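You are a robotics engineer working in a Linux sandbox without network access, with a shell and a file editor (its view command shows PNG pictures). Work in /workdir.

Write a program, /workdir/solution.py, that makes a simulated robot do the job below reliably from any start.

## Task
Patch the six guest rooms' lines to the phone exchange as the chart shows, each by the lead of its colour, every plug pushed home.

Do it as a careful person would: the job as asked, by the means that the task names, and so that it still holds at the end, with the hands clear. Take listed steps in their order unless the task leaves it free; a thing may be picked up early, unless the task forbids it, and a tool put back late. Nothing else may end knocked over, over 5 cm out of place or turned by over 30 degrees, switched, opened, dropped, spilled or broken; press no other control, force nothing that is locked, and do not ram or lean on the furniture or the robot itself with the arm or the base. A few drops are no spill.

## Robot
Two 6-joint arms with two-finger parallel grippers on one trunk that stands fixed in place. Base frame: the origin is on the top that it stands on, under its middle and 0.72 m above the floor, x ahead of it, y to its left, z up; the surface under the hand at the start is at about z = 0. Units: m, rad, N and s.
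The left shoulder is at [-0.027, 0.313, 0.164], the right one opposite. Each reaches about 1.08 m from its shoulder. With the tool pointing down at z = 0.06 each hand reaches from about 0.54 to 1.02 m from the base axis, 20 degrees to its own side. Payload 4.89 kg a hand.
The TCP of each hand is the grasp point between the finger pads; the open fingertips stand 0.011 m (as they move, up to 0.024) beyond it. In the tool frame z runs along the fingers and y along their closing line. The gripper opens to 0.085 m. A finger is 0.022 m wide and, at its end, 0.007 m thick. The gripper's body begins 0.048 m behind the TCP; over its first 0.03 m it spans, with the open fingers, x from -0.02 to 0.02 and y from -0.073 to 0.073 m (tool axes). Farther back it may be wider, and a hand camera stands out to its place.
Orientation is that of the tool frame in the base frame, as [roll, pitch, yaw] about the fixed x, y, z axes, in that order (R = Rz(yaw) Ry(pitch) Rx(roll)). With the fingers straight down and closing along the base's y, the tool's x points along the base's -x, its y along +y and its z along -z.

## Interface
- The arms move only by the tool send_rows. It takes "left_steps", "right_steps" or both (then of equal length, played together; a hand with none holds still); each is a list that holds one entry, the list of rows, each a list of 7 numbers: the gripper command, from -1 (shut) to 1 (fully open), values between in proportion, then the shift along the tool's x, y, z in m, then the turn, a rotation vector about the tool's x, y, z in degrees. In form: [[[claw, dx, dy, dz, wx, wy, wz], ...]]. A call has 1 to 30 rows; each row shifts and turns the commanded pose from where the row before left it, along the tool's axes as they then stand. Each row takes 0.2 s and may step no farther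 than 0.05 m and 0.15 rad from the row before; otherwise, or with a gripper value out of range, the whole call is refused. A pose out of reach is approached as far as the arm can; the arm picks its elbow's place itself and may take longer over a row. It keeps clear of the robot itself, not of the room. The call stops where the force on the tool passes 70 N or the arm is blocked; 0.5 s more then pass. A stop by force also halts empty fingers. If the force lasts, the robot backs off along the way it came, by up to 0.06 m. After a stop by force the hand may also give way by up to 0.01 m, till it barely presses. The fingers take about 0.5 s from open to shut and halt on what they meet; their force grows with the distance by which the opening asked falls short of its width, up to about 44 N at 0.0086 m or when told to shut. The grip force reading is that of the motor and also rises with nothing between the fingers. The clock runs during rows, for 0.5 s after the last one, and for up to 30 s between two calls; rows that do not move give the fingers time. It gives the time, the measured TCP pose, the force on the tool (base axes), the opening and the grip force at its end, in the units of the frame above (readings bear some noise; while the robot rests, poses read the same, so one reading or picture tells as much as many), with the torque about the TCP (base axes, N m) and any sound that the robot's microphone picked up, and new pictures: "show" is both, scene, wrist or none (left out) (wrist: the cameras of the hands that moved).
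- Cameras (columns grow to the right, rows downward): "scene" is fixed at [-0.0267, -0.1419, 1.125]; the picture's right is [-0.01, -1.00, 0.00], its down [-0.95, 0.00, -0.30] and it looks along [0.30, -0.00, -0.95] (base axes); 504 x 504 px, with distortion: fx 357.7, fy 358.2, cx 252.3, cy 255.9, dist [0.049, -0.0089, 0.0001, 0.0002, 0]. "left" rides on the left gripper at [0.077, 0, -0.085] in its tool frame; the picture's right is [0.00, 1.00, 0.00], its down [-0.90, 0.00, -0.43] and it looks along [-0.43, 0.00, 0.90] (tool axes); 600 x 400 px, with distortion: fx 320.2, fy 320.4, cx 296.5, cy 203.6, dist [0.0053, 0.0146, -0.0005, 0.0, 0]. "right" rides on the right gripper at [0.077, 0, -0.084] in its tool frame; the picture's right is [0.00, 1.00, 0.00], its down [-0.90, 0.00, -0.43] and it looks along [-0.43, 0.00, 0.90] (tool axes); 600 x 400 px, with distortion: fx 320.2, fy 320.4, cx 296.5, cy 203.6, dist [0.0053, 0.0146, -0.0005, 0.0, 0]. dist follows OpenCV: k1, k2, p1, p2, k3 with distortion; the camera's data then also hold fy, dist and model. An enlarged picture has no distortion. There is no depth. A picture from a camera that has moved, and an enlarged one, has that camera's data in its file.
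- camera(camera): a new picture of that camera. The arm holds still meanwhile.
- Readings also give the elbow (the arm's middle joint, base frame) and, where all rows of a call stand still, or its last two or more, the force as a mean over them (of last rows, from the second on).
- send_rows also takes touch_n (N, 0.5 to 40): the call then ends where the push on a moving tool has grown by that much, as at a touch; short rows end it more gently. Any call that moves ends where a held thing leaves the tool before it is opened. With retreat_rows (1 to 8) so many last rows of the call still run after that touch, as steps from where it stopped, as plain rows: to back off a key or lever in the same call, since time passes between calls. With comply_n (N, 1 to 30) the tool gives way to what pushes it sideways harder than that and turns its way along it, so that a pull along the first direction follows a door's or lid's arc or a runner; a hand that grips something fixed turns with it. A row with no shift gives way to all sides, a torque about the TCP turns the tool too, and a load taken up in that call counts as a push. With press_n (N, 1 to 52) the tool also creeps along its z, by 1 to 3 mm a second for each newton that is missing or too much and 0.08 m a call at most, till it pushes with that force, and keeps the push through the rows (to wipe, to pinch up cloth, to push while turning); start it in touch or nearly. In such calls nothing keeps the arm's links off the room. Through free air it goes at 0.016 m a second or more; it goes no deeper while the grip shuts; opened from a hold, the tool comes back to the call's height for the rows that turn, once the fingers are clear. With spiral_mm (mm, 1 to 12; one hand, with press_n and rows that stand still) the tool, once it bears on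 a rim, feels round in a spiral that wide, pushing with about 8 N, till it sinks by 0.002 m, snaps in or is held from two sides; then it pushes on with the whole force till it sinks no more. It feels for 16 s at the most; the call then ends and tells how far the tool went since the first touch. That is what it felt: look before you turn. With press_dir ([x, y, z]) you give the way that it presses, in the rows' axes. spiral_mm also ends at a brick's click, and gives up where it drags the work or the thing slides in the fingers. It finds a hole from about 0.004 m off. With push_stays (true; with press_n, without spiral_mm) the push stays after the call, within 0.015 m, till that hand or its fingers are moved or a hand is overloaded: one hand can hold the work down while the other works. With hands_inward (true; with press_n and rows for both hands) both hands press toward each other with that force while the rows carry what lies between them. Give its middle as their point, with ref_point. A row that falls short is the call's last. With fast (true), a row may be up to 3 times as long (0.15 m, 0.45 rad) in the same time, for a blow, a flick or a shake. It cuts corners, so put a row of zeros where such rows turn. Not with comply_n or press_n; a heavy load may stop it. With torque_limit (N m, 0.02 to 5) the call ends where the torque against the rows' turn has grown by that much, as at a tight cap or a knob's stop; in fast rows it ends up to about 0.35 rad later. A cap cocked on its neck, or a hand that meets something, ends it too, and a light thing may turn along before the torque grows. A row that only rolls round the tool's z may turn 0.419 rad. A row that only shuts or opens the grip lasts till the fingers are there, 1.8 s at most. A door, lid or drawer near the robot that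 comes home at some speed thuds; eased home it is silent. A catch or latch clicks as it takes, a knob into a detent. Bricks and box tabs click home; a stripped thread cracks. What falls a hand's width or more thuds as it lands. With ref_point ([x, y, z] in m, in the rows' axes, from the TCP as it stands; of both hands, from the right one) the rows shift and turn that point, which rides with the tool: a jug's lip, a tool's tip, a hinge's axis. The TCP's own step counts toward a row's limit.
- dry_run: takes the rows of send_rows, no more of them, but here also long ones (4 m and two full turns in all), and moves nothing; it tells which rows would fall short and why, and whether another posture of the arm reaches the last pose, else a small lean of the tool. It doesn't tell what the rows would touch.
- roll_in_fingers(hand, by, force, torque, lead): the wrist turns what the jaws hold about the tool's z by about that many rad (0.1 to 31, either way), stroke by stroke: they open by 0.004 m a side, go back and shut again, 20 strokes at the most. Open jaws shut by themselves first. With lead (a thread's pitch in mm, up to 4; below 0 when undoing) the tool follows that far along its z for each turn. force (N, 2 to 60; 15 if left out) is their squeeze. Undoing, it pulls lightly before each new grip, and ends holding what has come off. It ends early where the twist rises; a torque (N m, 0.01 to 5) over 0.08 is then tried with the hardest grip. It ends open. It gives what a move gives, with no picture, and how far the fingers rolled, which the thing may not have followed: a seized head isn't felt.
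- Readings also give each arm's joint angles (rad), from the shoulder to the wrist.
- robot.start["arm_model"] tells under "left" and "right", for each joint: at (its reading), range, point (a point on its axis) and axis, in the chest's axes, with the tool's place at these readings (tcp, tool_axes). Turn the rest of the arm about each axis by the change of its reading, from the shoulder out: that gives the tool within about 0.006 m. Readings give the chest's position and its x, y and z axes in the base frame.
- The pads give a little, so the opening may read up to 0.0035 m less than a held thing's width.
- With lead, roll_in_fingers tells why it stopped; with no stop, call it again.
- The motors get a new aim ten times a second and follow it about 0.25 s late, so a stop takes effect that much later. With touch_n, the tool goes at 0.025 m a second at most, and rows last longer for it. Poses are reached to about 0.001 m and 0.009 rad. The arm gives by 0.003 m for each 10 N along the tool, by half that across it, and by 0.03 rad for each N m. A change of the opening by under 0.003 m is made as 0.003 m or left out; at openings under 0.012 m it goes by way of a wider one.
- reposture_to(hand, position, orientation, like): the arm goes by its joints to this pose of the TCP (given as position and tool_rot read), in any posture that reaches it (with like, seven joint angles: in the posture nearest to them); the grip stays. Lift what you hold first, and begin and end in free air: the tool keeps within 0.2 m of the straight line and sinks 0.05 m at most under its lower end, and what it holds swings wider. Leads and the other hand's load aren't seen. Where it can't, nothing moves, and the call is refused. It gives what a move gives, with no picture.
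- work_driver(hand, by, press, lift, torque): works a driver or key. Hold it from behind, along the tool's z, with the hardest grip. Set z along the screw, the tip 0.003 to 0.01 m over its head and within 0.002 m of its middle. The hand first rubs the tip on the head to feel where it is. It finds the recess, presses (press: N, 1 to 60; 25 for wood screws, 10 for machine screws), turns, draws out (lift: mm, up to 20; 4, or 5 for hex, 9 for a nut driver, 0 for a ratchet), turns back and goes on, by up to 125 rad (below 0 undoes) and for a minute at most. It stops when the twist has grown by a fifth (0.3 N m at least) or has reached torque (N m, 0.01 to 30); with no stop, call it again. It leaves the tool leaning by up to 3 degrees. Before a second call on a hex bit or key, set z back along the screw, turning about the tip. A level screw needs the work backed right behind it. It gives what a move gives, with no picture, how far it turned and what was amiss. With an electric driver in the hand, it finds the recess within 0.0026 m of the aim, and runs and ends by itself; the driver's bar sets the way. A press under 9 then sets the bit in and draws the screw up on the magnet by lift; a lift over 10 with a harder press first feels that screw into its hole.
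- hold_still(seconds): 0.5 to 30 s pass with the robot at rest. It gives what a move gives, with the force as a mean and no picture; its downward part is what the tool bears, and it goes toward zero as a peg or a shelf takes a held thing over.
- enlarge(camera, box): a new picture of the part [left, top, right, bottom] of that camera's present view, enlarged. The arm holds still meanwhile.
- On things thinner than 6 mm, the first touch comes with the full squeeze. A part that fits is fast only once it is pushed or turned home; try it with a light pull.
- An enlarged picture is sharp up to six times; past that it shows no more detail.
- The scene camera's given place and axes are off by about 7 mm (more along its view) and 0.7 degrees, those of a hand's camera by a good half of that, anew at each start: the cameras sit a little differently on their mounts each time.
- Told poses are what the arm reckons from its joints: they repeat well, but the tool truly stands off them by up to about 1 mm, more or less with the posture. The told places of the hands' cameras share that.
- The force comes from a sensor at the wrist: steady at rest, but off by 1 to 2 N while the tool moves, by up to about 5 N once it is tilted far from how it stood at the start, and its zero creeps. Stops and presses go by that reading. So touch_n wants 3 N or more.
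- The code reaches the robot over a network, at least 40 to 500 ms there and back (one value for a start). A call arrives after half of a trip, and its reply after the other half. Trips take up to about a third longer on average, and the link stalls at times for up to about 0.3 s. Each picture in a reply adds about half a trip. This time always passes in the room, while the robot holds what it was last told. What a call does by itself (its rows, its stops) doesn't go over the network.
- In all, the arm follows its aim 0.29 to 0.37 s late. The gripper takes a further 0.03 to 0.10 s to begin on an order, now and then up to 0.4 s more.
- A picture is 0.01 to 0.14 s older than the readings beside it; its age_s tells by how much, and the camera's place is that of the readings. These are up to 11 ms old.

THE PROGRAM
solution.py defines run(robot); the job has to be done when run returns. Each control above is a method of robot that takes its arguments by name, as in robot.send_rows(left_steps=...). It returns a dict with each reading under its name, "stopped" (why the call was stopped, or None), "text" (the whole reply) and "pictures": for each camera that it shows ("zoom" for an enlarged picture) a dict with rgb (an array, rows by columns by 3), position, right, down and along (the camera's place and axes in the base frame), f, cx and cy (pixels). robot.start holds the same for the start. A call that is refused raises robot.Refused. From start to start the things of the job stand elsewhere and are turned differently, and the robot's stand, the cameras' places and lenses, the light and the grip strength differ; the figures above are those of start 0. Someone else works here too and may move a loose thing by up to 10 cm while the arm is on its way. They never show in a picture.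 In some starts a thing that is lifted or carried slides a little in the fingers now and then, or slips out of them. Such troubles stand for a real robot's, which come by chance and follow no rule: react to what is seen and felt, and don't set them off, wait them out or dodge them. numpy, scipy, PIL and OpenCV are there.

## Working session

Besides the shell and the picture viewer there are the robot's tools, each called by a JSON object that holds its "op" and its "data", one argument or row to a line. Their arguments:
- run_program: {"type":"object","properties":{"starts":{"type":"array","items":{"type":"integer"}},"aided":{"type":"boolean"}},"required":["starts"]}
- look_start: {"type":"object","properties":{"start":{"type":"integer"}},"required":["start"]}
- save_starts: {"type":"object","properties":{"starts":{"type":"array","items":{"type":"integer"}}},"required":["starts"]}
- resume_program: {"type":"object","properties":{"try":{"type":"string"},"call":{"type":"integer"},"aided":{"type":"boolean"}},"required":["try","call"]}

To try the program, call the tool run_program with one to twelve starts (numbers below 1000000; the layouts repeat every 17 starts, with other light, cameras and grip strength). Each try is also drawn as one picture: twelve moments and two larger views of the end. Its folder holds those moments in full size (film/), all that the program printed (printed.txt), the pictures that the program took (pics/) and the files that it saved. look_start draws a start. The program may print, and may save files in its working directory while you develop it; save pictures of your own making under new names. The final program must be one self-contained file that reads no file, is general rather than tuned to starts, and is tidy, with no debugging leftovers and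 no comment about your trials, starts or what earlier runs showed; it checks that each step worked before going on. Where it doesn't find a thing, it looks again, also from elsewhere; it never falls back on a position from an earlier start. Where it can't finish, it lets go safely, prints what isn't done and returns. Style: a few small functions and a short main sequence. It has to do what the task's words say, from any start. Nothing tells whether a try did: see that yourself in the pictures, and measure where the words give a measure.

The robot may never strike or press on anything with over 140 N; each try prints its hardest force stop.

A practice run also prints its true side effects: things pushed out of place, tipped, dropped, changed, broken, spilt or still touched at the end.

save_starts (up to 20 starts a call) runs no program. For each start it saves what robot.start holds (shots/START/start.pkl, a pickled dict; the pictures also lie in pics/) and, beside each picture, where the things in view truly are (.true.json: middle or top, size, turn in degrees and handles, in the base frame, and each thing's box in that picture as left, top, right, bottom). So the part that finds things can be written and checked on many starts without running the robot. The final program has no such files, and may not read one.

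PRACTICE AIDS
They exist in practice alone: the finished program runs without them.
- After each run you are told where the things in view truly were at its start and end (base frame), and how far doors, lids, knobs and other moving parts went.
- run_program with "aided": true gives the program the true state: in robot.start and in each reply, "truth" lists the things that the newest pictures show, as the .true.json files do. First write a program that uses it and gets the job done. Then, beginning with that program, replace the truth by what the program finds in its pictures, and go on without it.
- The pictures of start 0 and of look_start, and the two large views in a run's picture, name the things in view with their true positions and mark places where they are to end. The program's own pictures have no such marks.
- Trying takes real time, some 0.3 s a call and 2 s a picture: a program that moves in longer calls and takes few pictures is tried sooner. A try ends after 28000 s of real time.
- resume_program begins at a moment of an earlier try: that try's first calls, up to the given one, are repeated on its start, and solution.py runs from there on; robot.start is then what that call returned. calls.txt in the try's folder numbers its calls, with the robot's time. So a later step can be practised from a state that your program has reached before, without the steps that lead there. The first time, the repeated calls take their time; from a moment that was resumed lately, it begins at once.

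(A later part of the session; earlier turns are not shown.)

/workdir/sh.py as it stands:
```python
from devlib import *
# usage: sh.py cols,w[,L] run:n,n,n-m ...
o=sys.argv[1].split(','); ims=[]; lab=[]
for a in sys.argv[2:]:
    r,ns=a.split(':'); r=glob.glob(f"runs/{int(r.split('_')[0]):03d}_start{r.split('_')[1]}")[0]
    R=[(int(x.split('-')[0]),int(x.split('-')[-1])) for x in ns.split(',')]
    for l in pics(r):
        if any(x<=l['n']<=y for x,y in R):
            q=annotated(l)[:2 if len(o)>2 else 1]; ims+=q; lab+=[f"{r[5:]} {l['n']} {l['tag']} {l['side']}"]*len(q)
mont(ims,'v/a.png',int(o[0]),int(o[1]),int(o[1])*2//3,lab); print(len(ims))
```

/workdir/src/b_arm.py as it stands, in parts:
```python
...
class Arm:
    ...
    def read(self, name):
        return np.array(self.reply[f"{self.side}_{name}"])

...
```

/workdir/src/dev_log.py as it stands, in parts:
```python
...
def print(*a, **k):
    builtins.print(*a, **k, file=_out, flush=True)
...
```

View /workdir/v/a.png

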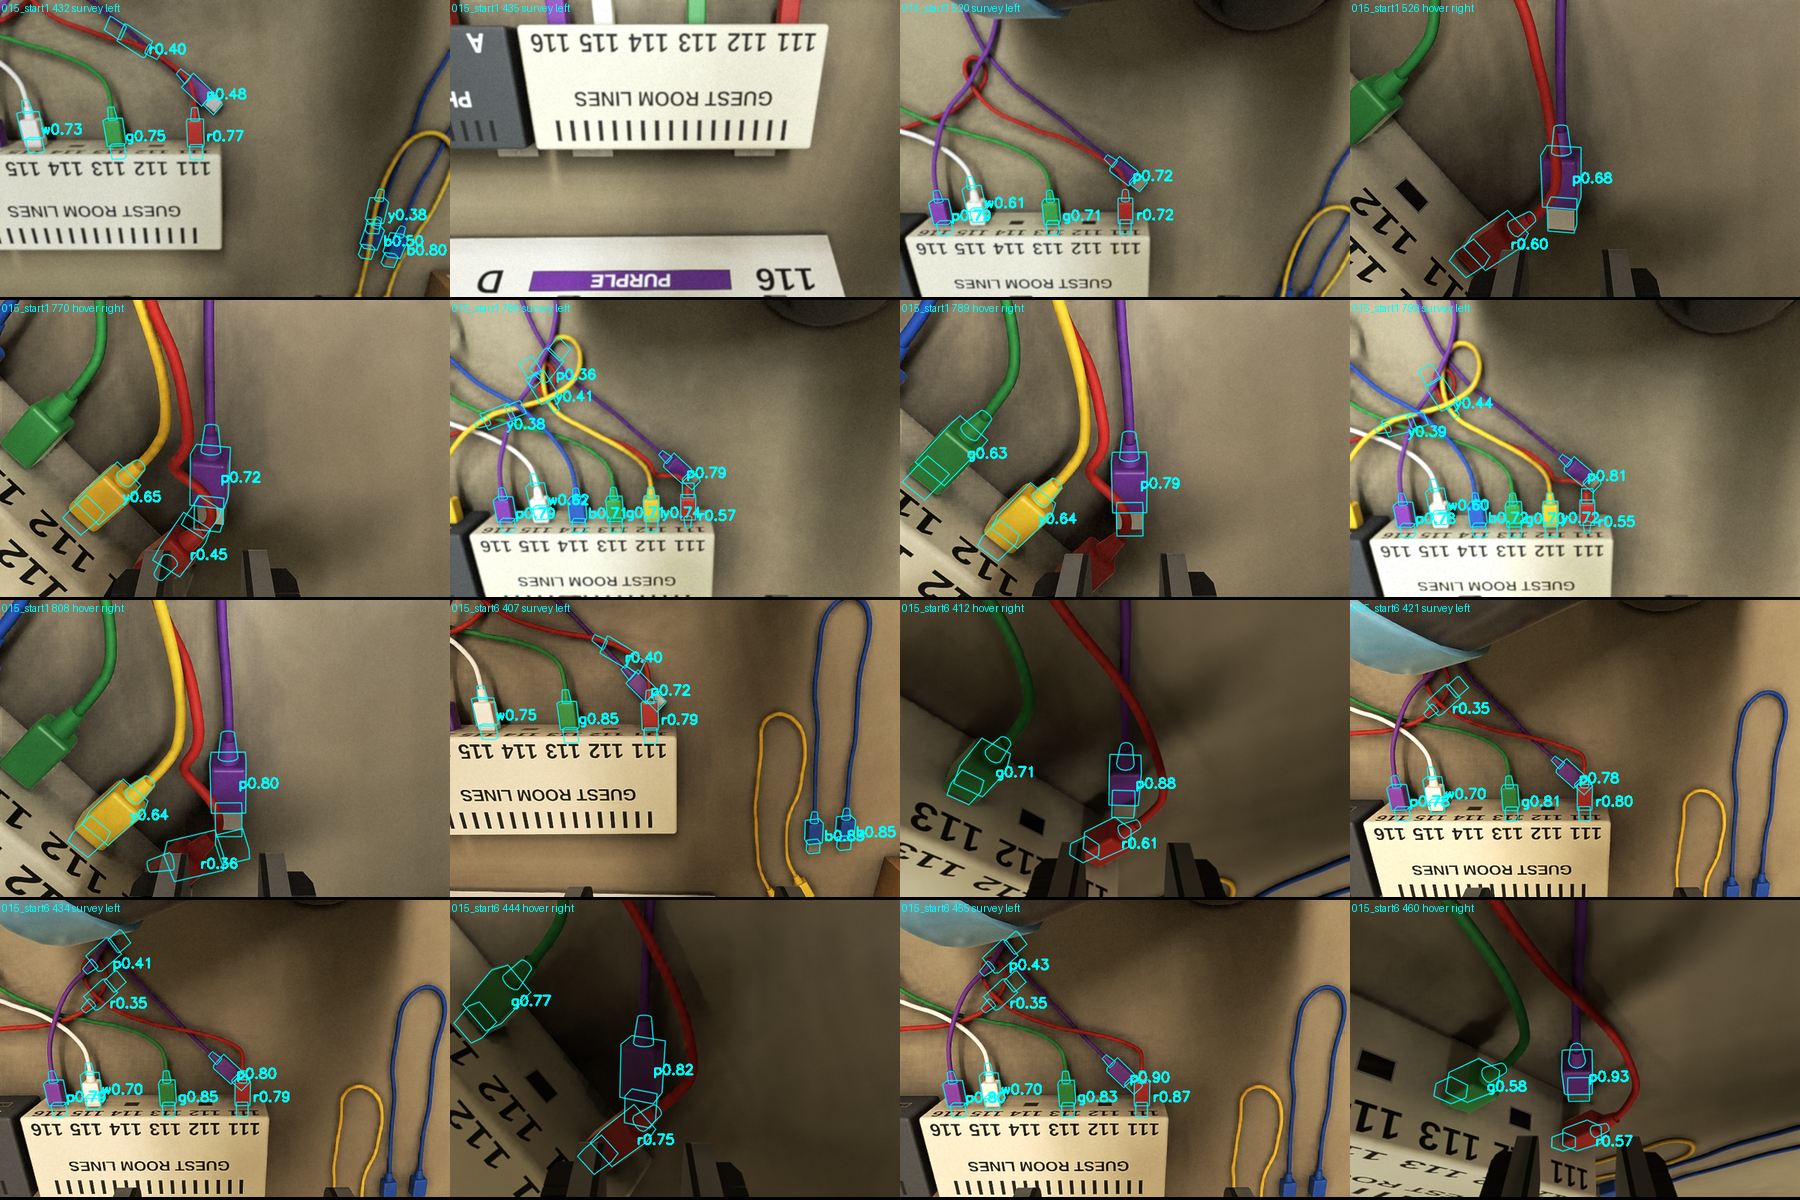

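```bash
cd /workdir && python3 lg.py 15_11 -a | cut -c1-260 | head -50; grep -A8 "red -> room 111  call 258" runs/015_start5/out.txt | cut -c1-200; python3 sh.py 4,450 15_3:352-375 15_1:620-623,676-690
```

```text
== runs/015_start11
white>F@303 | right direct 0.73 [81 -412 7] [0 0 0] 0.02 true [-0.3 0.5 -0 ] 90 | took 0.0152 31.8 | held 0.70 x -0.6 z 0.5 pitch 0.8 gap 0.0148 true [-0.5 0.2 0.6] 90 | in at 0.0 0.0
white>115@326 | right direct 0.92 [81 -441 7] [-21 0 0] 0.026000000000000002 true [-1 0.1 -0 ] 90 | took 0.0148 31.5 | held 0.20 x -0.6 z -0.6 pitch 0.7 gap 0.0148 true [-1.6 -0.2 -0.9] 90 | in at 0.0 0.0
green>E@350 | right direct 0.91 [-42 -256 7] [0 7 0] 0.02 true [0.2 -0.4 -0 ] 90 | took 0.0152 32.0 | held 0.65 x 0.6 z -0.2 pitch -0.3 gap 0.0152 true [0.2 0 0.7] 90 | in at 0.0 0.0
green>113@373 | right direct 0.94 [-29 -291 7] [-15 15 0] 0.026000000000000002 true [-0.5 -0.3 -0 ] 90 | took 0.0148 32.1 | held 0.11 x -1.4 z 0.6 pitch 1.4 gap 0.0148 true [-1.7 0.2 0.2] 90 | in at 0.0 0.0
red>B@397 | right direct 0.92 [170 -358 7] [9 0 0] 0.02 true [0.1 0.5 -0 ] 90 | took 0.0148 31.7 | held 0.88 x -0.2 z 0.0 pitch 0.7 gap 0.0148 true [-0.2 -0.1 -0.3] 90 | in at 0.0 0.0
red>111@420 | right relay 0.89 [57 -269 8] [-26 25 0] 0.02 true [-0.1 -0.2 -0 ] 90 | took 0.0148 31.7 | lay 4.8 0 [-80 -240 7] -40
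red>111@436 | right relay 0.88 [-28 -254 7] [-54 12 0] 0.02 true [-3.2 -0.3 4 ] 78 | !! 445 touch | T: something is in the way of the fingers.
red>111@446 | right cord 0.89 [-49 -227 3] [-51 0 0] 0.018000000000000002 true [-1.7 -0.1 4 ] 78 | took 0.0023 31.6 | lay 5.0 0 [-80 -270 7] -40
red>111@481 | left relay 0.90 [-66 -278 7] [-79 0 0] 0.026000000000000002 true [-1.9 0.2 2 ] 82 | took 0.014 31.9 | lay 4.9 -58 [-140 -240 7] -40
red>111@519 | left relay 0.89 [-141 -255 7] [-101 0 0] 0.026000000000000002 true [-1.1 -1.5 1 ] 90 | took 0.014 31.9 | lay 7.8 -58 [-140 -210 7] -36
red>111@927 | right relay 0.85 [-91 -222 7] [-47 0 0] 0.026000000000000002 true [-1.3 -0.3 2 ] 90 | took 0.0152 31.8 | lay 5.3 0 [-100 -240 7] -40
red>111@949 | left relay 0.84 [-97 -242 7] [-45 0 0] 0.026000000000000002 true [-2.4 -0.6 2 ] 90 | took 0.0152 31.3 | lay 5.6 0 [-100 -180 7] -29
blue>114@987 | left relay 0.87 [218 322 7] [0 0 0] 0.02 true [-0.5 -0.9 -0 ] 90 | took 0.0152 32.1 | lay 0.2 0 [120 330 7] -6
blue>114@1003 | right direct 0.82 [120 330 7] [-4 0 10] 0.02 true [-0.9 -0.4 -0 ] 90 | took 0.0156 32.5 | held 0.28 x 0.6 z -0.9 pitch 0.7 gap 0.0156 true [-0.4 0 -0.7] 90 | in at 0.0 0.0
blue>C@1033 | left direct 0.86 [136 348 7] [36 0 0] 0.026000000000000002 true [-0.1 -0.1 -0 ] 89 | took 0.0148 31.6 | held 0.84 x 0.4 z 0.4 pitch 1.0 gap 0.0148 true [-0.1 -0.3 -0.2] 89 | in at 0.0 0.0
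yellow>112@1063 | left relay 0.89 [190 390 7] [6 0 0] 0.02 true [-0 -0.7 -0 ] 90 | took 0.0148 31.9 | lay 3.5 0 [-100 -240 7] -40
yellow>112@1083 | right direct 0.89 [-104 -236 9] [-48 15 -10] 0.02 true [-1.1 0.5 1 ] 85 | took 0.0152 31.7 | held 0.35 x -0.3 z 1.0 pitch 1.1 gap 0.0152 true [-1.2 0.4 0.5] 90 | in at 0.0 0.0
yellow>A@1109 | right direct 0.82 [-60 148 7] [-26 15 -0] 0.026000000000000002 true [-0.3 -1.2 -0 ] 90 | !! 1130 touch | T: something is in the way of the fingers.
yellow>A@1131 | T: no hand fits around the lead.
yellow>A@1149 | right direct 0.72 [-52 149 7] [152 0 0] 0.026000000000000002 true [0.4 0.5 -0 ] 90 | !! 1171 touch | T: something is in the way of the fingers.
yellow>A@1172 | T: no hand fits around the lead.
yellow>A@1189 | T: no hand fits around the lead.
yellow>A@1204 | T: no hand fits around the lead.
yellow>A@1219 | T: no hand fits around the lead.
purple>116@1234 | left cord 0.90 [122 245 3] [-4 0 0] 0.018000000000000002 | !! 1240 touch | T: something is in the way of the fingers.
purple>116@1241 | left cord 0.90 [135 262 3] [2 0 0] 0.018000000000000002 | took 0.0072 30.8 | !! 1251 ["left hand out of reach, approached as far as the arm can: row 10 (row 10: the arm would meet the robot's body; short by 0.011 m and 0.017 rad)"] | T: the l
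purple>116@1254 | !! 1337 the arm was blocked (upper arm on the other arm); the commanded pose is now the measured one'] | right direct 0.86 [148 247 7] [-11 0 0] 0.026000000000000002 | !! 1338 ['right hand out of reach, approached as far as the arm can: row 1
purple>116@1338 | left direct 0.87 [149 247 7] [-13 0 0] 0.026000000000000002 | !! 1355 touch | T: something is in the way of the fingers.
purple>116@1356 | left direct 0.87 [145 271 7] [-6 0 0] 0.026000000000000002 | !! 1371 touch | T: something is in the way of the fingers.
purple>116@1372 | left direct 0.86 [145 247 7] [-11 7 0] 0.026000000000000002 | !! 1387 touch | T: something is in the way of the fingers.
purple>116@1388 | left direct 0.87 [142 272 7] [-6 7 0] 0.026000000000000002 | !! 1403 touch | T: something is in the way of the fingers.
red>111@1404 | right relay 0.64 [-80 -193 7] [-28 0 0] 0.026000000000000002 true [-1 1.1 2 ] 90 | took 0.0148 31.8 | lay 4.3 0 [-80 -240 7] -40
red>111@1422 | left relay 0.82 [-82 -240 7] [-41 0 0] 0.026000000000000002 true [-1.6 -0.6 2 ] 90 | took 0.0152 31.9 | lay 5.1 0 [-40 -270 7] -40
red>111@1452 | left relay 0.76 [-43 -267 7] [-32 0 0] 0.026000000000000002 true [-3.6 0.2 5 ] 100 | took 0.0204 31.6 | T: the lead did not come up in the fingers.
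red>111@1468 | left relay 0.78 [-45 -267 7] [-34 12 0] 0.026000000000000002 true [-1.2 1 6 ] 100 | took 0.0208 31.8 | T: the lead did not come up in the fingers.
red>111@1484 | right cord 0.77 [-82 -228 3] [-100 0 0] 0.018000000000000002 true [0.7 1.1 5 ] 100 | took 0.0023 32.0 | lay 5.8 0 [-0 -300 7] -40
red>111@1591 | left relay 0.65 [5 -269 8] [8 -25 0] 0.026000000000000002 true [-3.6 -0.2 3 ] 90 | took 0.0196 31.4 | T: the lead did not come up in the fingers.
red>111@1618 | left cord 0.75 [-25 -274 3] [7 0 0] 0.018000000000000002 true [0.7 1 3 ] 90 | took 0.0064 30.3 | lay 5.5 0 [-120 -270 7] -40
yellow>A@1647 | right direct 0.75 [-52 152 7] [154 0 0] 0.026000000000000002 true [1.6 -0.5 -0 ] 90 | !! 1674 touch | T: something is in the way of the fingers.
yellow>A@1675 | right direct 0.69 [-52 151 7] [152 -7 0] 0.026000000000000002 true [-0.4 0.7 -0 ] 90 | !! 1701 touch | T: something is in the way of the fingers.
yellow>A@1702 | right direct 0.75 [-52 152 7] [152 0 0] 0.026000000000000002 true [2.8 0.3 -0 ] 90 | !! 1728 touch | T: something is in the way of the fingers.
yellow>A@1729 | right direct 0.70 [-56 154 7] [152 -7 0] 0.026000000000000002 true [4 0.3 0 ] 90 | !! 1774 touch | T: something is in the way of the fingers.
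yellow>A@1775 | T: no hand fits around the lead.
yellow>A@1792 | right direct 0.79 [-55 153 9] [-23 15 10] 0.02 true [-0.8 -0.6 -0 ] 90 | took 0.016 31.8 | !! 1837 touch | T: the lead did not come up in the fingers.
yellow>A@1840 | right direct 0.61 [-49 149 7] [154 0 0] 0.026000000000000002 true [3.2 0.5 -0 ] 90 | !! 1872 touch | T: something is in the way of the fingers.
purple>116@1873 | T: the plug is no longer there.
purple>116@1887 | left direct 0.87 [145 271 7] [-6 0 0] 0.026000000000000002 | !! 1902 touch | T: something is in the way of the fingers.
purple>116@1903 | left cord 0.89 [119 274 3] [-8 0 0] 0.018000000000000002 | took 0.0068 30.3 | lay 0.2 0 [120 360 7] 28
purple>116@1916 | left direct 0.88 [138 256 7] [-19 0 0] 0.026000000000000002 | took 0.0148 31.9 | held 0.15 x 0.7 z 0.4 pitch 0.0 gap 0.0148 | in at 0.0 0.0
red -> room 111  call 258 t 237.3
  grasp right direct score 0.92 [ 102. -303.    7.] [-32.   0.   0.] 0.02 true [-0.7 -0.   0. ] 88
  took 0.0147 34.7
   !! 272 ['right hand out of reach, approached as far as the arm can: row 15 (row 15: the arm would meet the other arm; short by 0.003 m and 0.0 rad)']
Trying the red lead for room 111 again: the lead caught or slipped on the way.
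   !! 273 ['right hand out of reach, approached as far as the arm can: row 1 (row 1: the arm would meet the other arm; short by 0.004 m and 0.0 rad)']
red -> room 111  call 275 t 294.6
  grasp right direct score 0.87 [-124.  210.    7.] [128.  -0.  10.] 0.02 true [-1.  -0.4  3. ] 96
  took 0.0147 34.5
12
```

View /workdir/v/a.png

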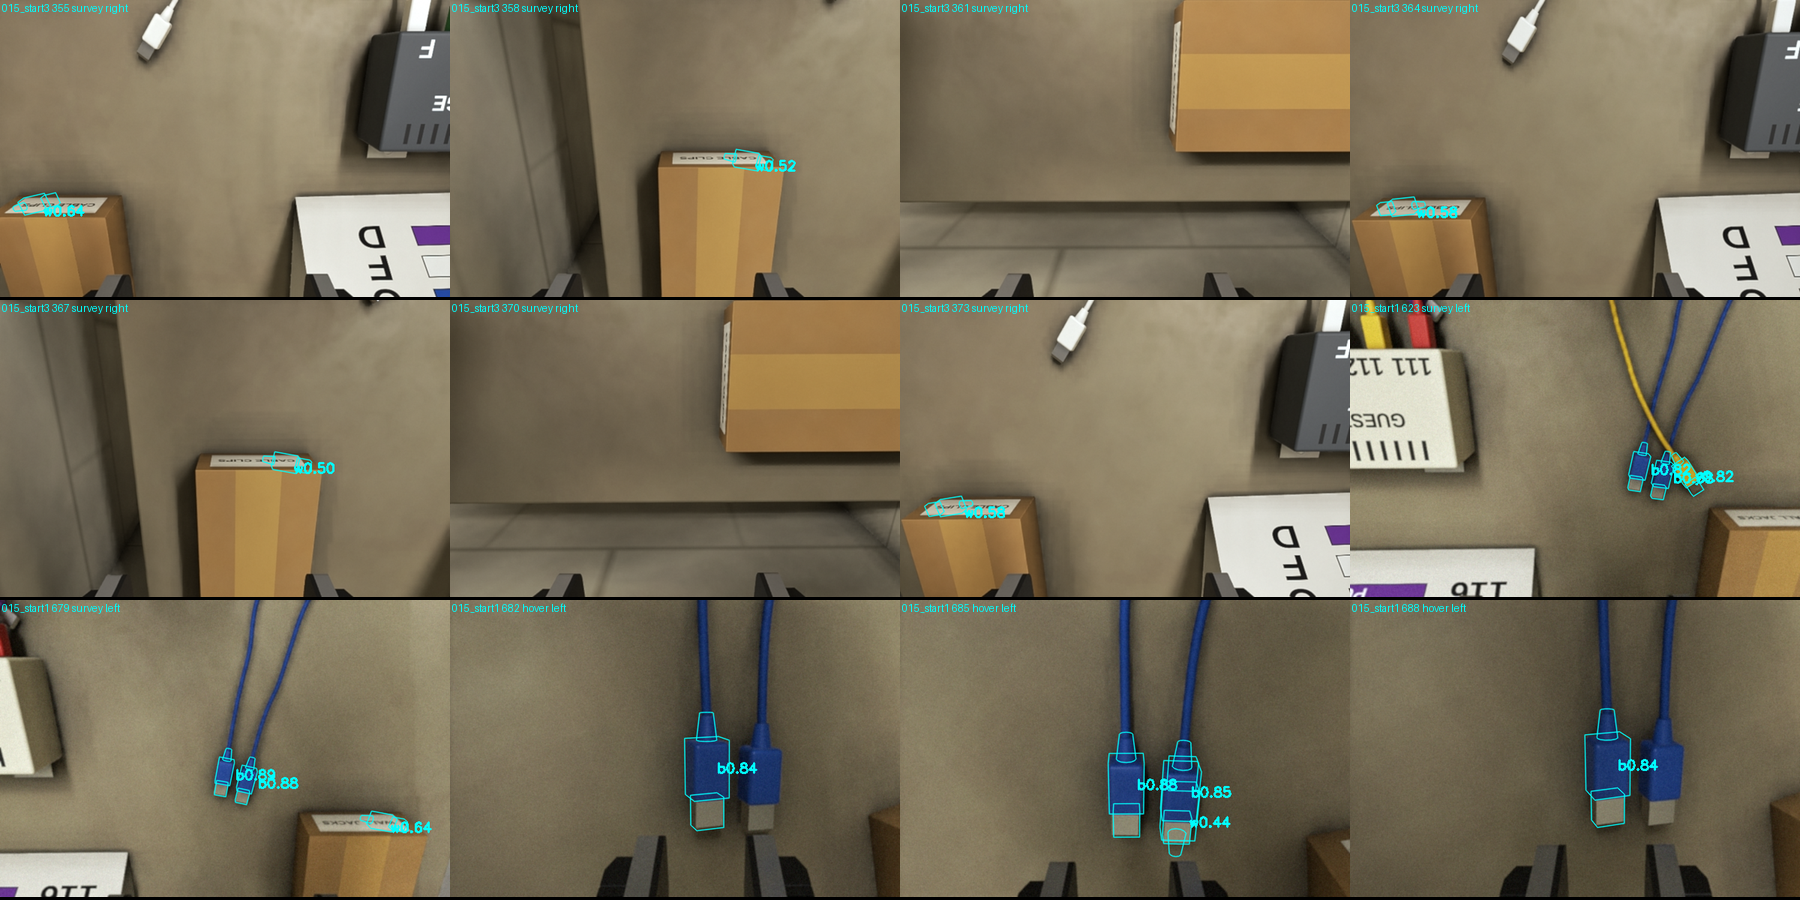

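View /workdir/runs/015_start11/film.png

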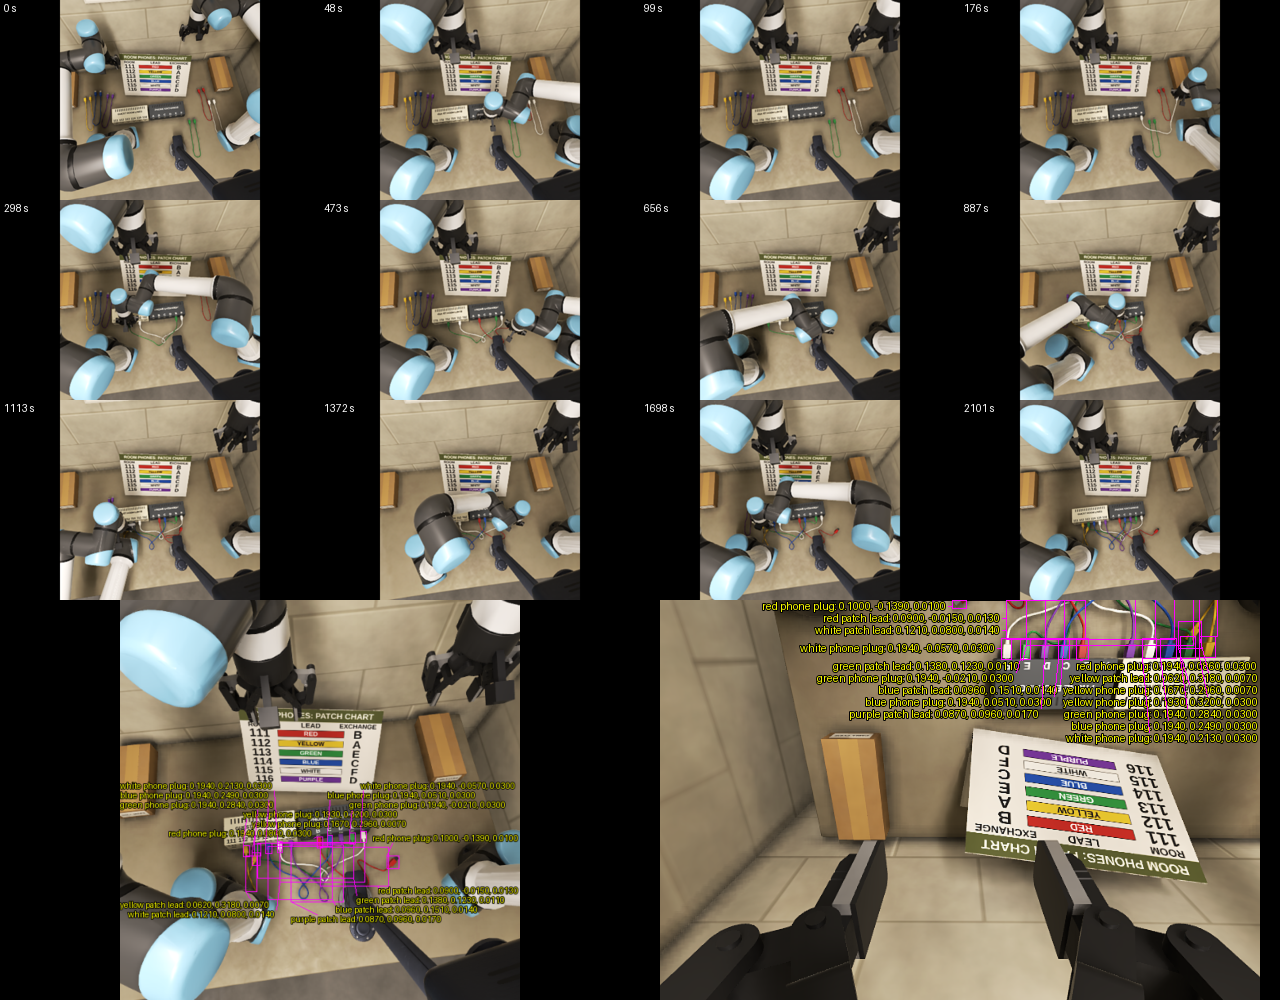

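```bash
cd /workdir && grep -h "took" runs/015*/out.txt | awk '{print $2}' | sort -n | uniq -c | tr '\n' ' '; echo; grep -h "  held" runs/015*/out.txt | awk '{print $2}' | sort -n | head -8 | tr '\n' ' '; echo; grep -h "push 2[048]" runs/015*/out.txt | awk '{print $2, $NF}' | sort | uniq -c; for s in 0 1 2 3 5 6 7 11; do grep -h inspect runs/015_start$s/out.txt | awk '{printf "%s %s/%s/%s%s ", substr($4,1,1), $5,$6,$7,($7=="[" ? $8 : "")}' | tr -d '['; echo; done; sed -n 1,200p runs/015_start11/dry.txt | awk '$1>70 && $1<112' | cut -c1-200 | awk 'NR%3==0'; grep "^1251\|^1250" runs/015_start11/calls.txt | cut -c1-300
```

```text
      1 0.0       2 0.0023       1 0.0024       2 0.0028       1 0.0032       1 0.0064       1 0.0068       2 0.0072       2 0.014      20 0.0147      39 0.0148       7 0.0149       9 0.0151      26 0.0152       2 0.0154       3 0.0156       1 0.016       1 0.0196       1 0.0204       1 0.0208 
-0.22 -0.19 -0.02 -0.01 0.08 0.09 0.11 0.11 
      1 20.0 2.4]
      1 20.0 2.5]
      1 20.0 8.3]
     92 20.0 snap
      1 24.0 12.4]
      2 24.0 snap
      1 28.0 17.1]
r 0.81/1.0/0.1 y 0.77/1.0/-0.5 g 0.81/1.0/-0. b 0.77/1.0/0. w 0.72/0.76/-6.9 p 0.8/1.0/-0. y 0.74/1.0/0.1 r 0.77/1.0/0.4 b 0.81/1.0/0.6 p 0.83/1.0/0.3 g 0.81/1.0/0.5 w 0.68/0.8/-6.9 
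r 0.63/1.0/0.1 y 0.78/1.0/-0.1 g 0.81/1.0/0.4 b 0.78/1.0/0.3 w 0.72/0.81/-6.2 p 0.81/1.0/0.1 y 0.75/1.0/0.1 r 0.76/1.0/-0.1 b 0.82/1.0/0.1 p 0.82/1.0/0.2 g 0.81/1.0/0. w 0.68/0.76/-7.1 
r 0.81/1.0/0.2 y 0.77/1.0/-0.2 g 0.82/1.0/-0.1 b 0.79/1.0/-0.3 w 0.72/0.76/-6.4 p 0.81/1.0/0.2 y 0.76/1.0/0.6 r 0.79/1.0/0.5 b 0.8/1.0/0.6 p 0.83/1.0/0.5 g 0.8/1.0/0.5 w 0.71/0.81/-6.4 
r 0.82/1.0/-0.1 y 0.78/1.0/-0.5 g 0.83/1.0/-0. b 0.78/1.0/-0.3 w 0.73/0.86/-5.3 p 0.81/1.0/-0.4 y 0.77/1.0/0.2 r 0.79/1.0/0.5 b 0.83/1.0/-0.5 p 0.83/1.0/0.1 g 0.81/1.0/0.6 w 0.7/0.81/-5.6 
r 0.82/1.0/0.2 y 0.77/1.0/-0.4 g 0.84/1.0/0.1 b 0.79/1.0/0.3 w 0.75/0.86/-5.2 p 0.81/1.0/-0.3 y 0.76/1.0/0.5 r 0.8/1.0/0.6 b 0.81/1.0/0.6 p 0.83/1.0/0.6 g 0.8/1.0/0.6 w 0.71/0.8/-6.6 
r 0.77/0.98/-0.5 y 0.79/1.0/0.2 g 0.76/1.0/0. b 0.75/1.0/0.3 w 0.71/0.81/-6.1 p 0.81/1.0/0. y 0.77/1.0/0.3 r 0.79/1.0/0.2 b 0.81/1.0/0.2 p 0.83/1.0/0.3 g 0.81/1.0/0.2 w 0.71/0.81/-5.8 
r 0.81/1.0/0.2 y 0.77/1.0/-0. g 0.84/1.0/0.1 b 0.78/1.0/-0.3 w 0.72/0.81/-5.8 p 0.81/1.0/0.1 y 0.75/1.0/0.4 r 0.78/1.0/0.1 b 0.8/1.0/0.4 p 0.84/1.0/0.3 g 0.8/1.0/0.2 w 0.66/0.76/-6.6 
y 0.78/1.0/-1.4 g 0.64/1.0/-0.3 b 0.79/1.0/-0.4 w 0.73/0.86/-5.3 p 0.81/1.0/0.1 r 0.79/1.0/0.1 b 0.76/1.0/0.5 p 0.79/1.0/0.5 g 0.62/1.0/-0.3 w 0.7/0.81/-5.4 
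82 right hand would fall short: row 3, 4, 5 (row 3: the arm would meet the other arm; short by 0.026 m and 0.14 rad; no clear posture reaches the last pose from here; it does with the tool turned by [
85 right hand would fall short: row 3, 4, 5 (row 3: the arm would meet the other arm; short by 0.02 m and 0.122 rad; no clear posture reaches the last pose from here; it does with the tool turned by [
88 right hand would fall short: row 4, 5 (row 4: the arm would meet the other arm; short by 0.022 m and 0.0 rad; no clear posture reaches the last pose from here; it does with the tool turned by [0.36
91 right hand would fall short: row 6, 7 (row 6: the arm would meet the other arm; short by 0.025 m and 0.035 rad; no clear posture reaches the last pose from here; it does with the tool turned by [0.
94 right hand would fall short: row 7 (row 7: the arm would meet the other arm; short by 0.037 m and 0.0 rad; no clear posture reaches the last pose from here; it does with the tool turned by [0.262, 
97 right hand would fall short: row 7 (row 7: the arm would meet the robot's body; short by 0.032 m and 0.0 rad; no clear posture reaches the last pose from here; it does with the tool turned by [0.24
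100 right hand would fall short: row 4, 5 (row 4: the arm would meet the other arm; short by 0.018 m and 0.0 rad; no clear posture reaches the last pose from here; it does with the tool turned by [0.0
103 right hand would fall short: row 5 (row 5: the arm would meet the other arm; short by 0.04 m and 0.0 rad; no clear posture reaches the last pose from here; it does with the tool turned by [0.0, 0.
110 right hand would fall short: row 4 (row 4: the arm would meet the other arm; short by 0.03 m and 0.0 rad; no clear posture reaches the last pose from here; it does with the tool turned by [-0.192,
1250 1161.5 s dry_run
1251 1167.7 s send_rows
```

```bash
cd /workdir && grep -h -B5 -A6 "push 28.0" runs/015*/out.txt | cut -c1-100; grep -h -B3 "push 24.0.*snap" runs/015*/out.txt | cut -c1-100; python3 - <<'E'
import re,glob,numpy as np
R=[]
for f in glob.glob('runs/015*/out.txt'):
    for m in re.finditer(r'held (\S+) x (\S+) z (\S+) pitch (\S+) .*\n.*push -3.0 -> \S+ \[(.*?)\].*\n.*push 6.0 -> (\S+) \[(.*?)\].*\n.*push 20.0 -> (\S+) \[(.*?)\].*\n.*push \S+ -> (\S+) \[(.*?)\]',open(f).read()):
        g=m.groups(); v=lambda s:np.array(s.split(),float)
        R.append([*map(float,g[:4]),float(g[5]),*(v(g[6])-v(g[4])),float(g[7]),*(v(g[8])-v(g[4])),*(v(g[10])-v(g[4]))])
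np.set_printoptions(precision=1,suppress=True,linewidth=200)
print(len(R));print(np.percentile(R,[2,16,50,84,98],axis=0))
E
python3 sh.py 3,600 15_0:590-600 15_1:870-880 15_2:570-580 15_3:594-601 15_5:612-620 15_6:637-644
```

```text
  held 0.08 x -0.9 z 1.2 pitch -4.0 gap 0.0148 
    push -3.0 -> -3.8 [ 0.9  2.1 -0.4] heard: snap
    push 6.0 -> 3.9 [-5.7  1.   0.4] heard: snap
    push 20.0 -> 11.5 [-25.1   0.3   8.3] 
    push 24.0 -> 11.7 [-37.7   0.8  12.4] 
    push 28.0 -> 11.9 [-53.4   1.5  17.1] 
    push 11.9 -> 12.1 [-0.6  3.1  3.3] 
    push -3.0 -> -3.1 [ 1.1  2.2 -1.1] 
    push -3.0 -> -2.9 [ 1.3  2.1 -1.1] 
    push 6.0 -> 1.7 [-12.2   1.5   3.1] 
    push -3.0 -> -3.0 [ 0.8  2.2 -1.5] 
    push -3.0 -> -3.0 [ 0.7  2.  -1.8] 
    push -3.0 -> -2.9 [ 0.  -0.1 -0.8] heard: snap
    push 6.0 -> 2.1 [-8.4 -0.3 -2.7] heard: snap
    push 20.0 -> 9.0 [-28.8  -3.8   2.4] 
    push 24.0 -> 12.8 [-30.5  -1.9   2.6] heard: snap
--
    push -3.0 -> -2.6 [ 1.  -0.2  0.8] heard: snap
    push 6.0 -> 5.3 [-1.6 -1.3 -1.1] heard: snap
    push 20.0 -> 10.3 [-27.8  -1.3   2.5] 
    push 24.0 -> 15.7 [-24.5   0.   -1. ] heard: snap
93
[[ -0.   -1.7  -0.7  -2.    3.4  -6.8  -2.2  -2.9  11.5 -26.5  -3.3   0.1 -12.1  -3.4  -4. ]
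 [  0.2  -1.2  -0.3  -0.1   4.1  -5.3  -1.1  -1.2  12.3 -24.7  -1.9   2.   -1.7  -0.7  -1.8]
 [  0.5  -0.4   0.    0.3   4.7  -4.1  -0.1   0.4  12.7 -22.5  -0.1   4.4  -0.9   0.   -0.7]
 [  0.8   0.1   0.5   1.    5.2  -3.4   0.6   1.   13.2 -19.9   1.4   6.6  -0.2   0.6  -0.1]
 [  1.    0.8   1.7   8.8   5.5  -2.7   1.6   1.9  13.7 -17.7   2.6   8.7   0.7   1.4   4.8]]
10
```

View /workdir/v/a.png

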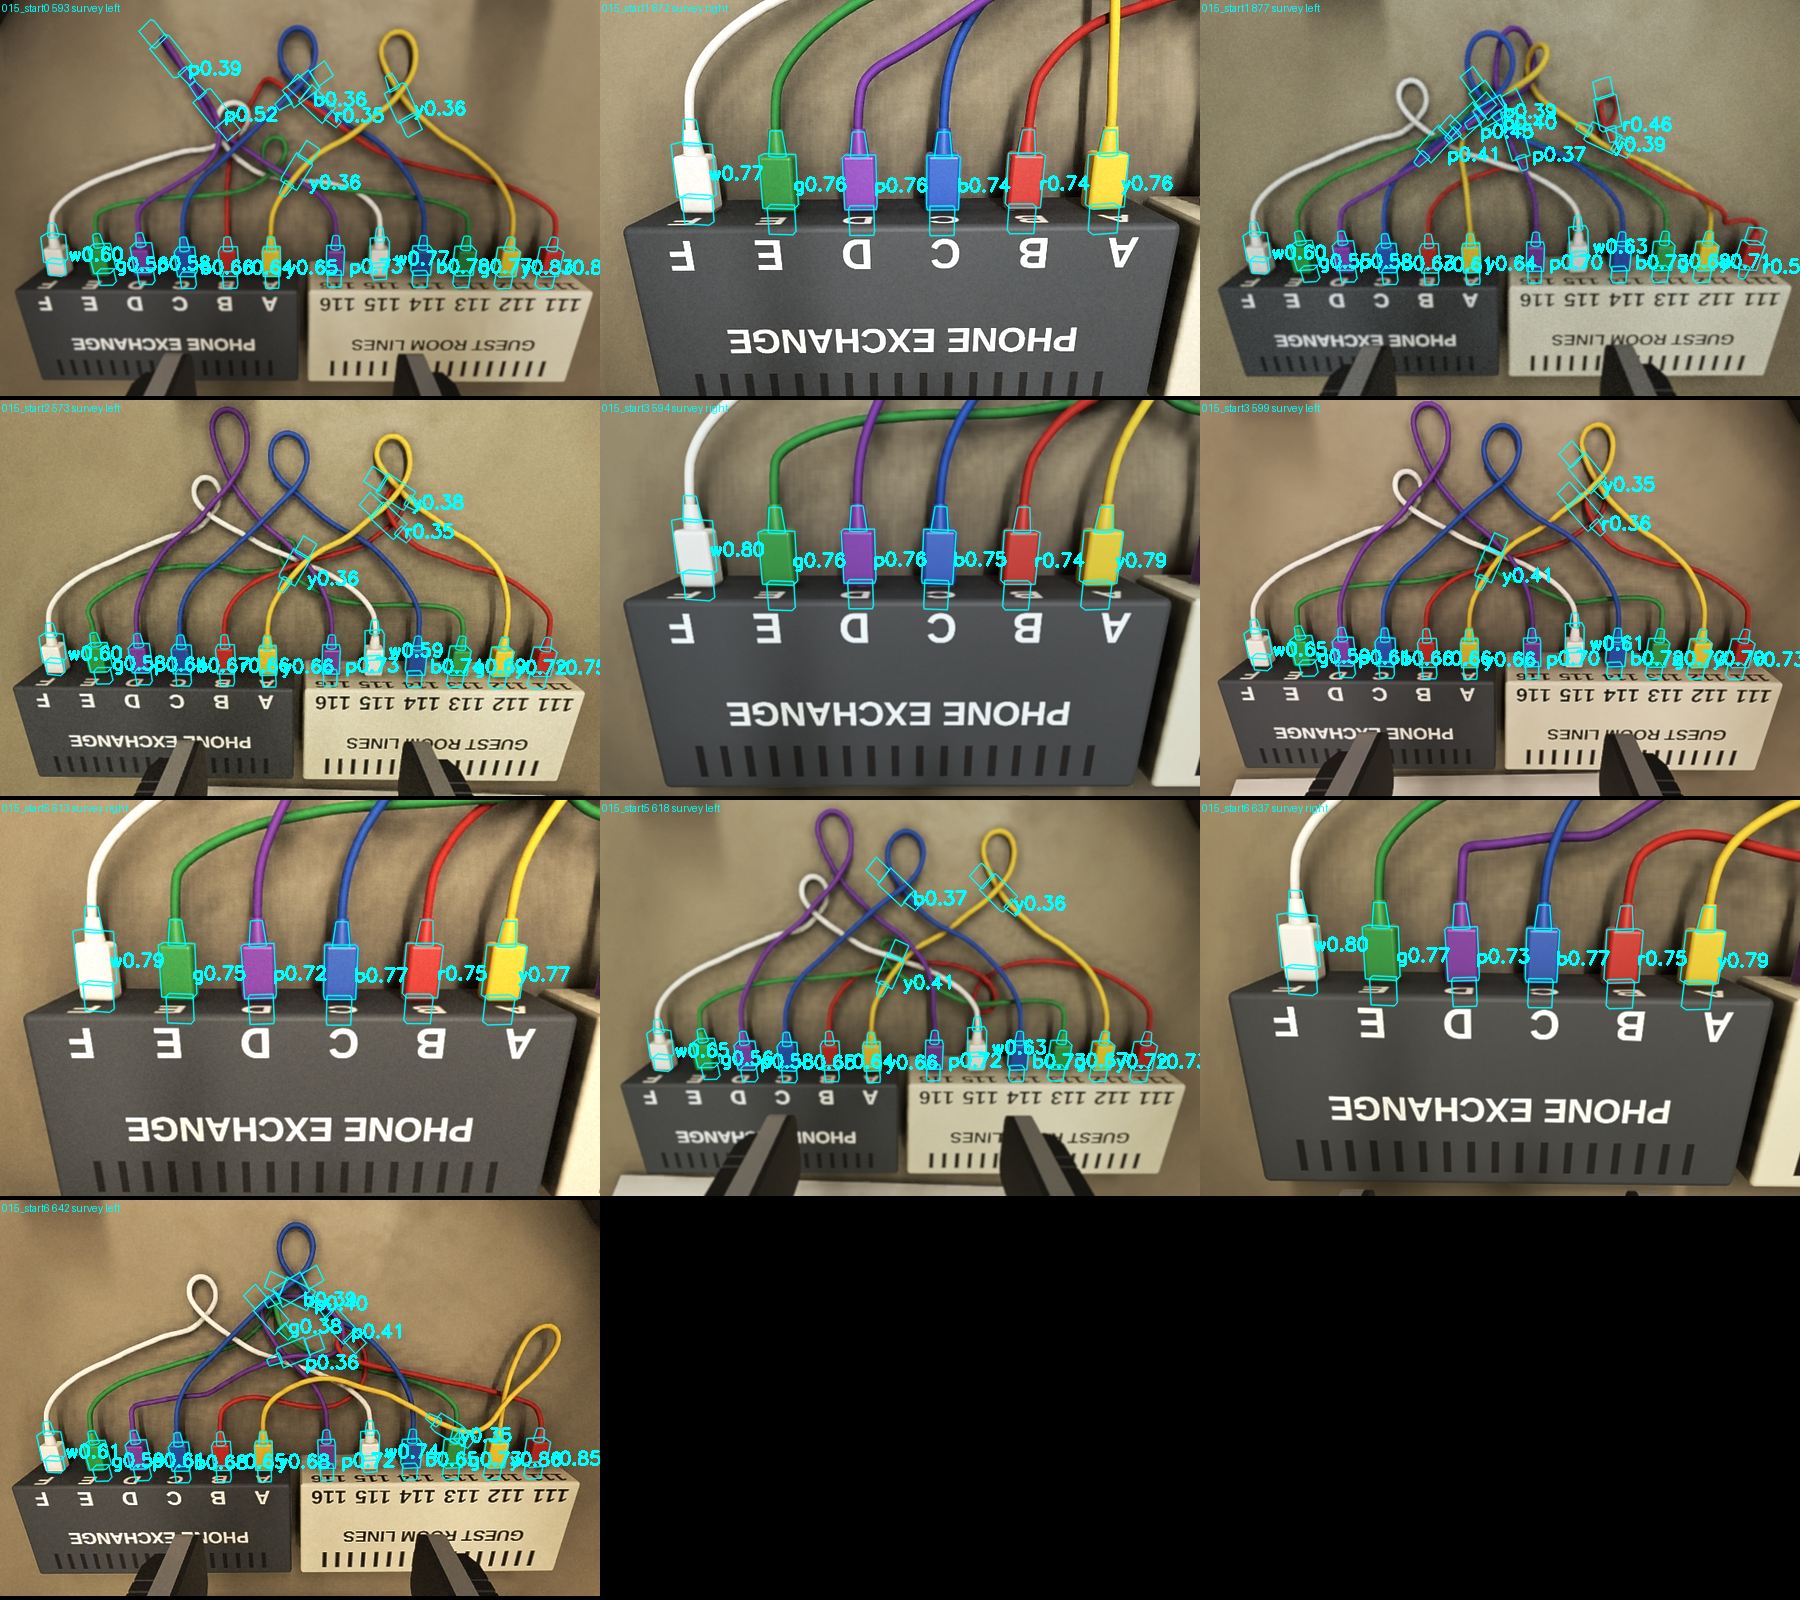

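```bash
cd /workdir && grep -h -A14 "push 28.0" runs/015_start3/out.txt | cut -c1-100 | tail -9; grep -h -A14 "held 0.32 x -0.2 z -0.5" runs/015_start1/out.txt | cut -c1-90
```

```text
    push -3.0 -> -3.0 [ 0.7  2.  -1.8] 
    push 6.0 -> 4.9 [-3.5  2.4 -0.6] 
    push 20.0 -> 13.6 [-20.8   0.4   3.3] heard: snap
    push 13.6 -> 13.7 [-0.7  2.5 -2.1] heard: snap
  in at 0.0 1.7
yellow -> room 112  call 483 t 741.5
  grasp left direct score 0.89 [-10. 446.   7.] [2. 0. 0.] 0.02 true [ 1.5 -0.2 -0. ] 90
  took 0.0148 28.8
  held 0.22 x -0.2 z -0.5 pitch -1.7 gap 0.0148 true [0.4 0.2 0.1] 93
  held 0.32 x -0.2 z -0.5 pitch 0.9 gap 0.0156 true [-0.1 -0.2 -1.2] 90
    push -3.0 -> -3.3 [-0.1 -0.1  0.1] heard: snap
    push 6.0 -> 2.2 [-12.7  -0.1   1.5] heard: snap
    push -3.0 -> -2.5 [-0.1 -0.2 -0.3] heard: snap
    push -3.0 -> -3.5 [ 0.1 -0.2 -0.1] heard: snap
    push 6.0 -> 1.8 [-13.4  -1.1   4. ] heard: snap
    push -3.0 -> -2.5 [ 0.1 -0.6 -0.1] heard: snap
    push -3.0 -> -2.9 [ 0.  -0.1 -0.8] heard: snap
    push 6.0 -> 2.1 [-8.4 -0.3 -2.7] heard: snap
    push 20.0 -> 9.0 [-28.8  -3.8   2.4] 
    push 24.0 -> 12.8 [-30.5  -1.9   2.6] heard: snap
    push 12.8 -> 12.9 [-0.6 -0.1 -3.4] heard: snap
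  in at 0.0 1.7
purple -> room 116  call 401 t 529.4
  grasp left direct score 0.86 [ 83. 310.   7.] [-30.   0. -10.] 0.02 
```

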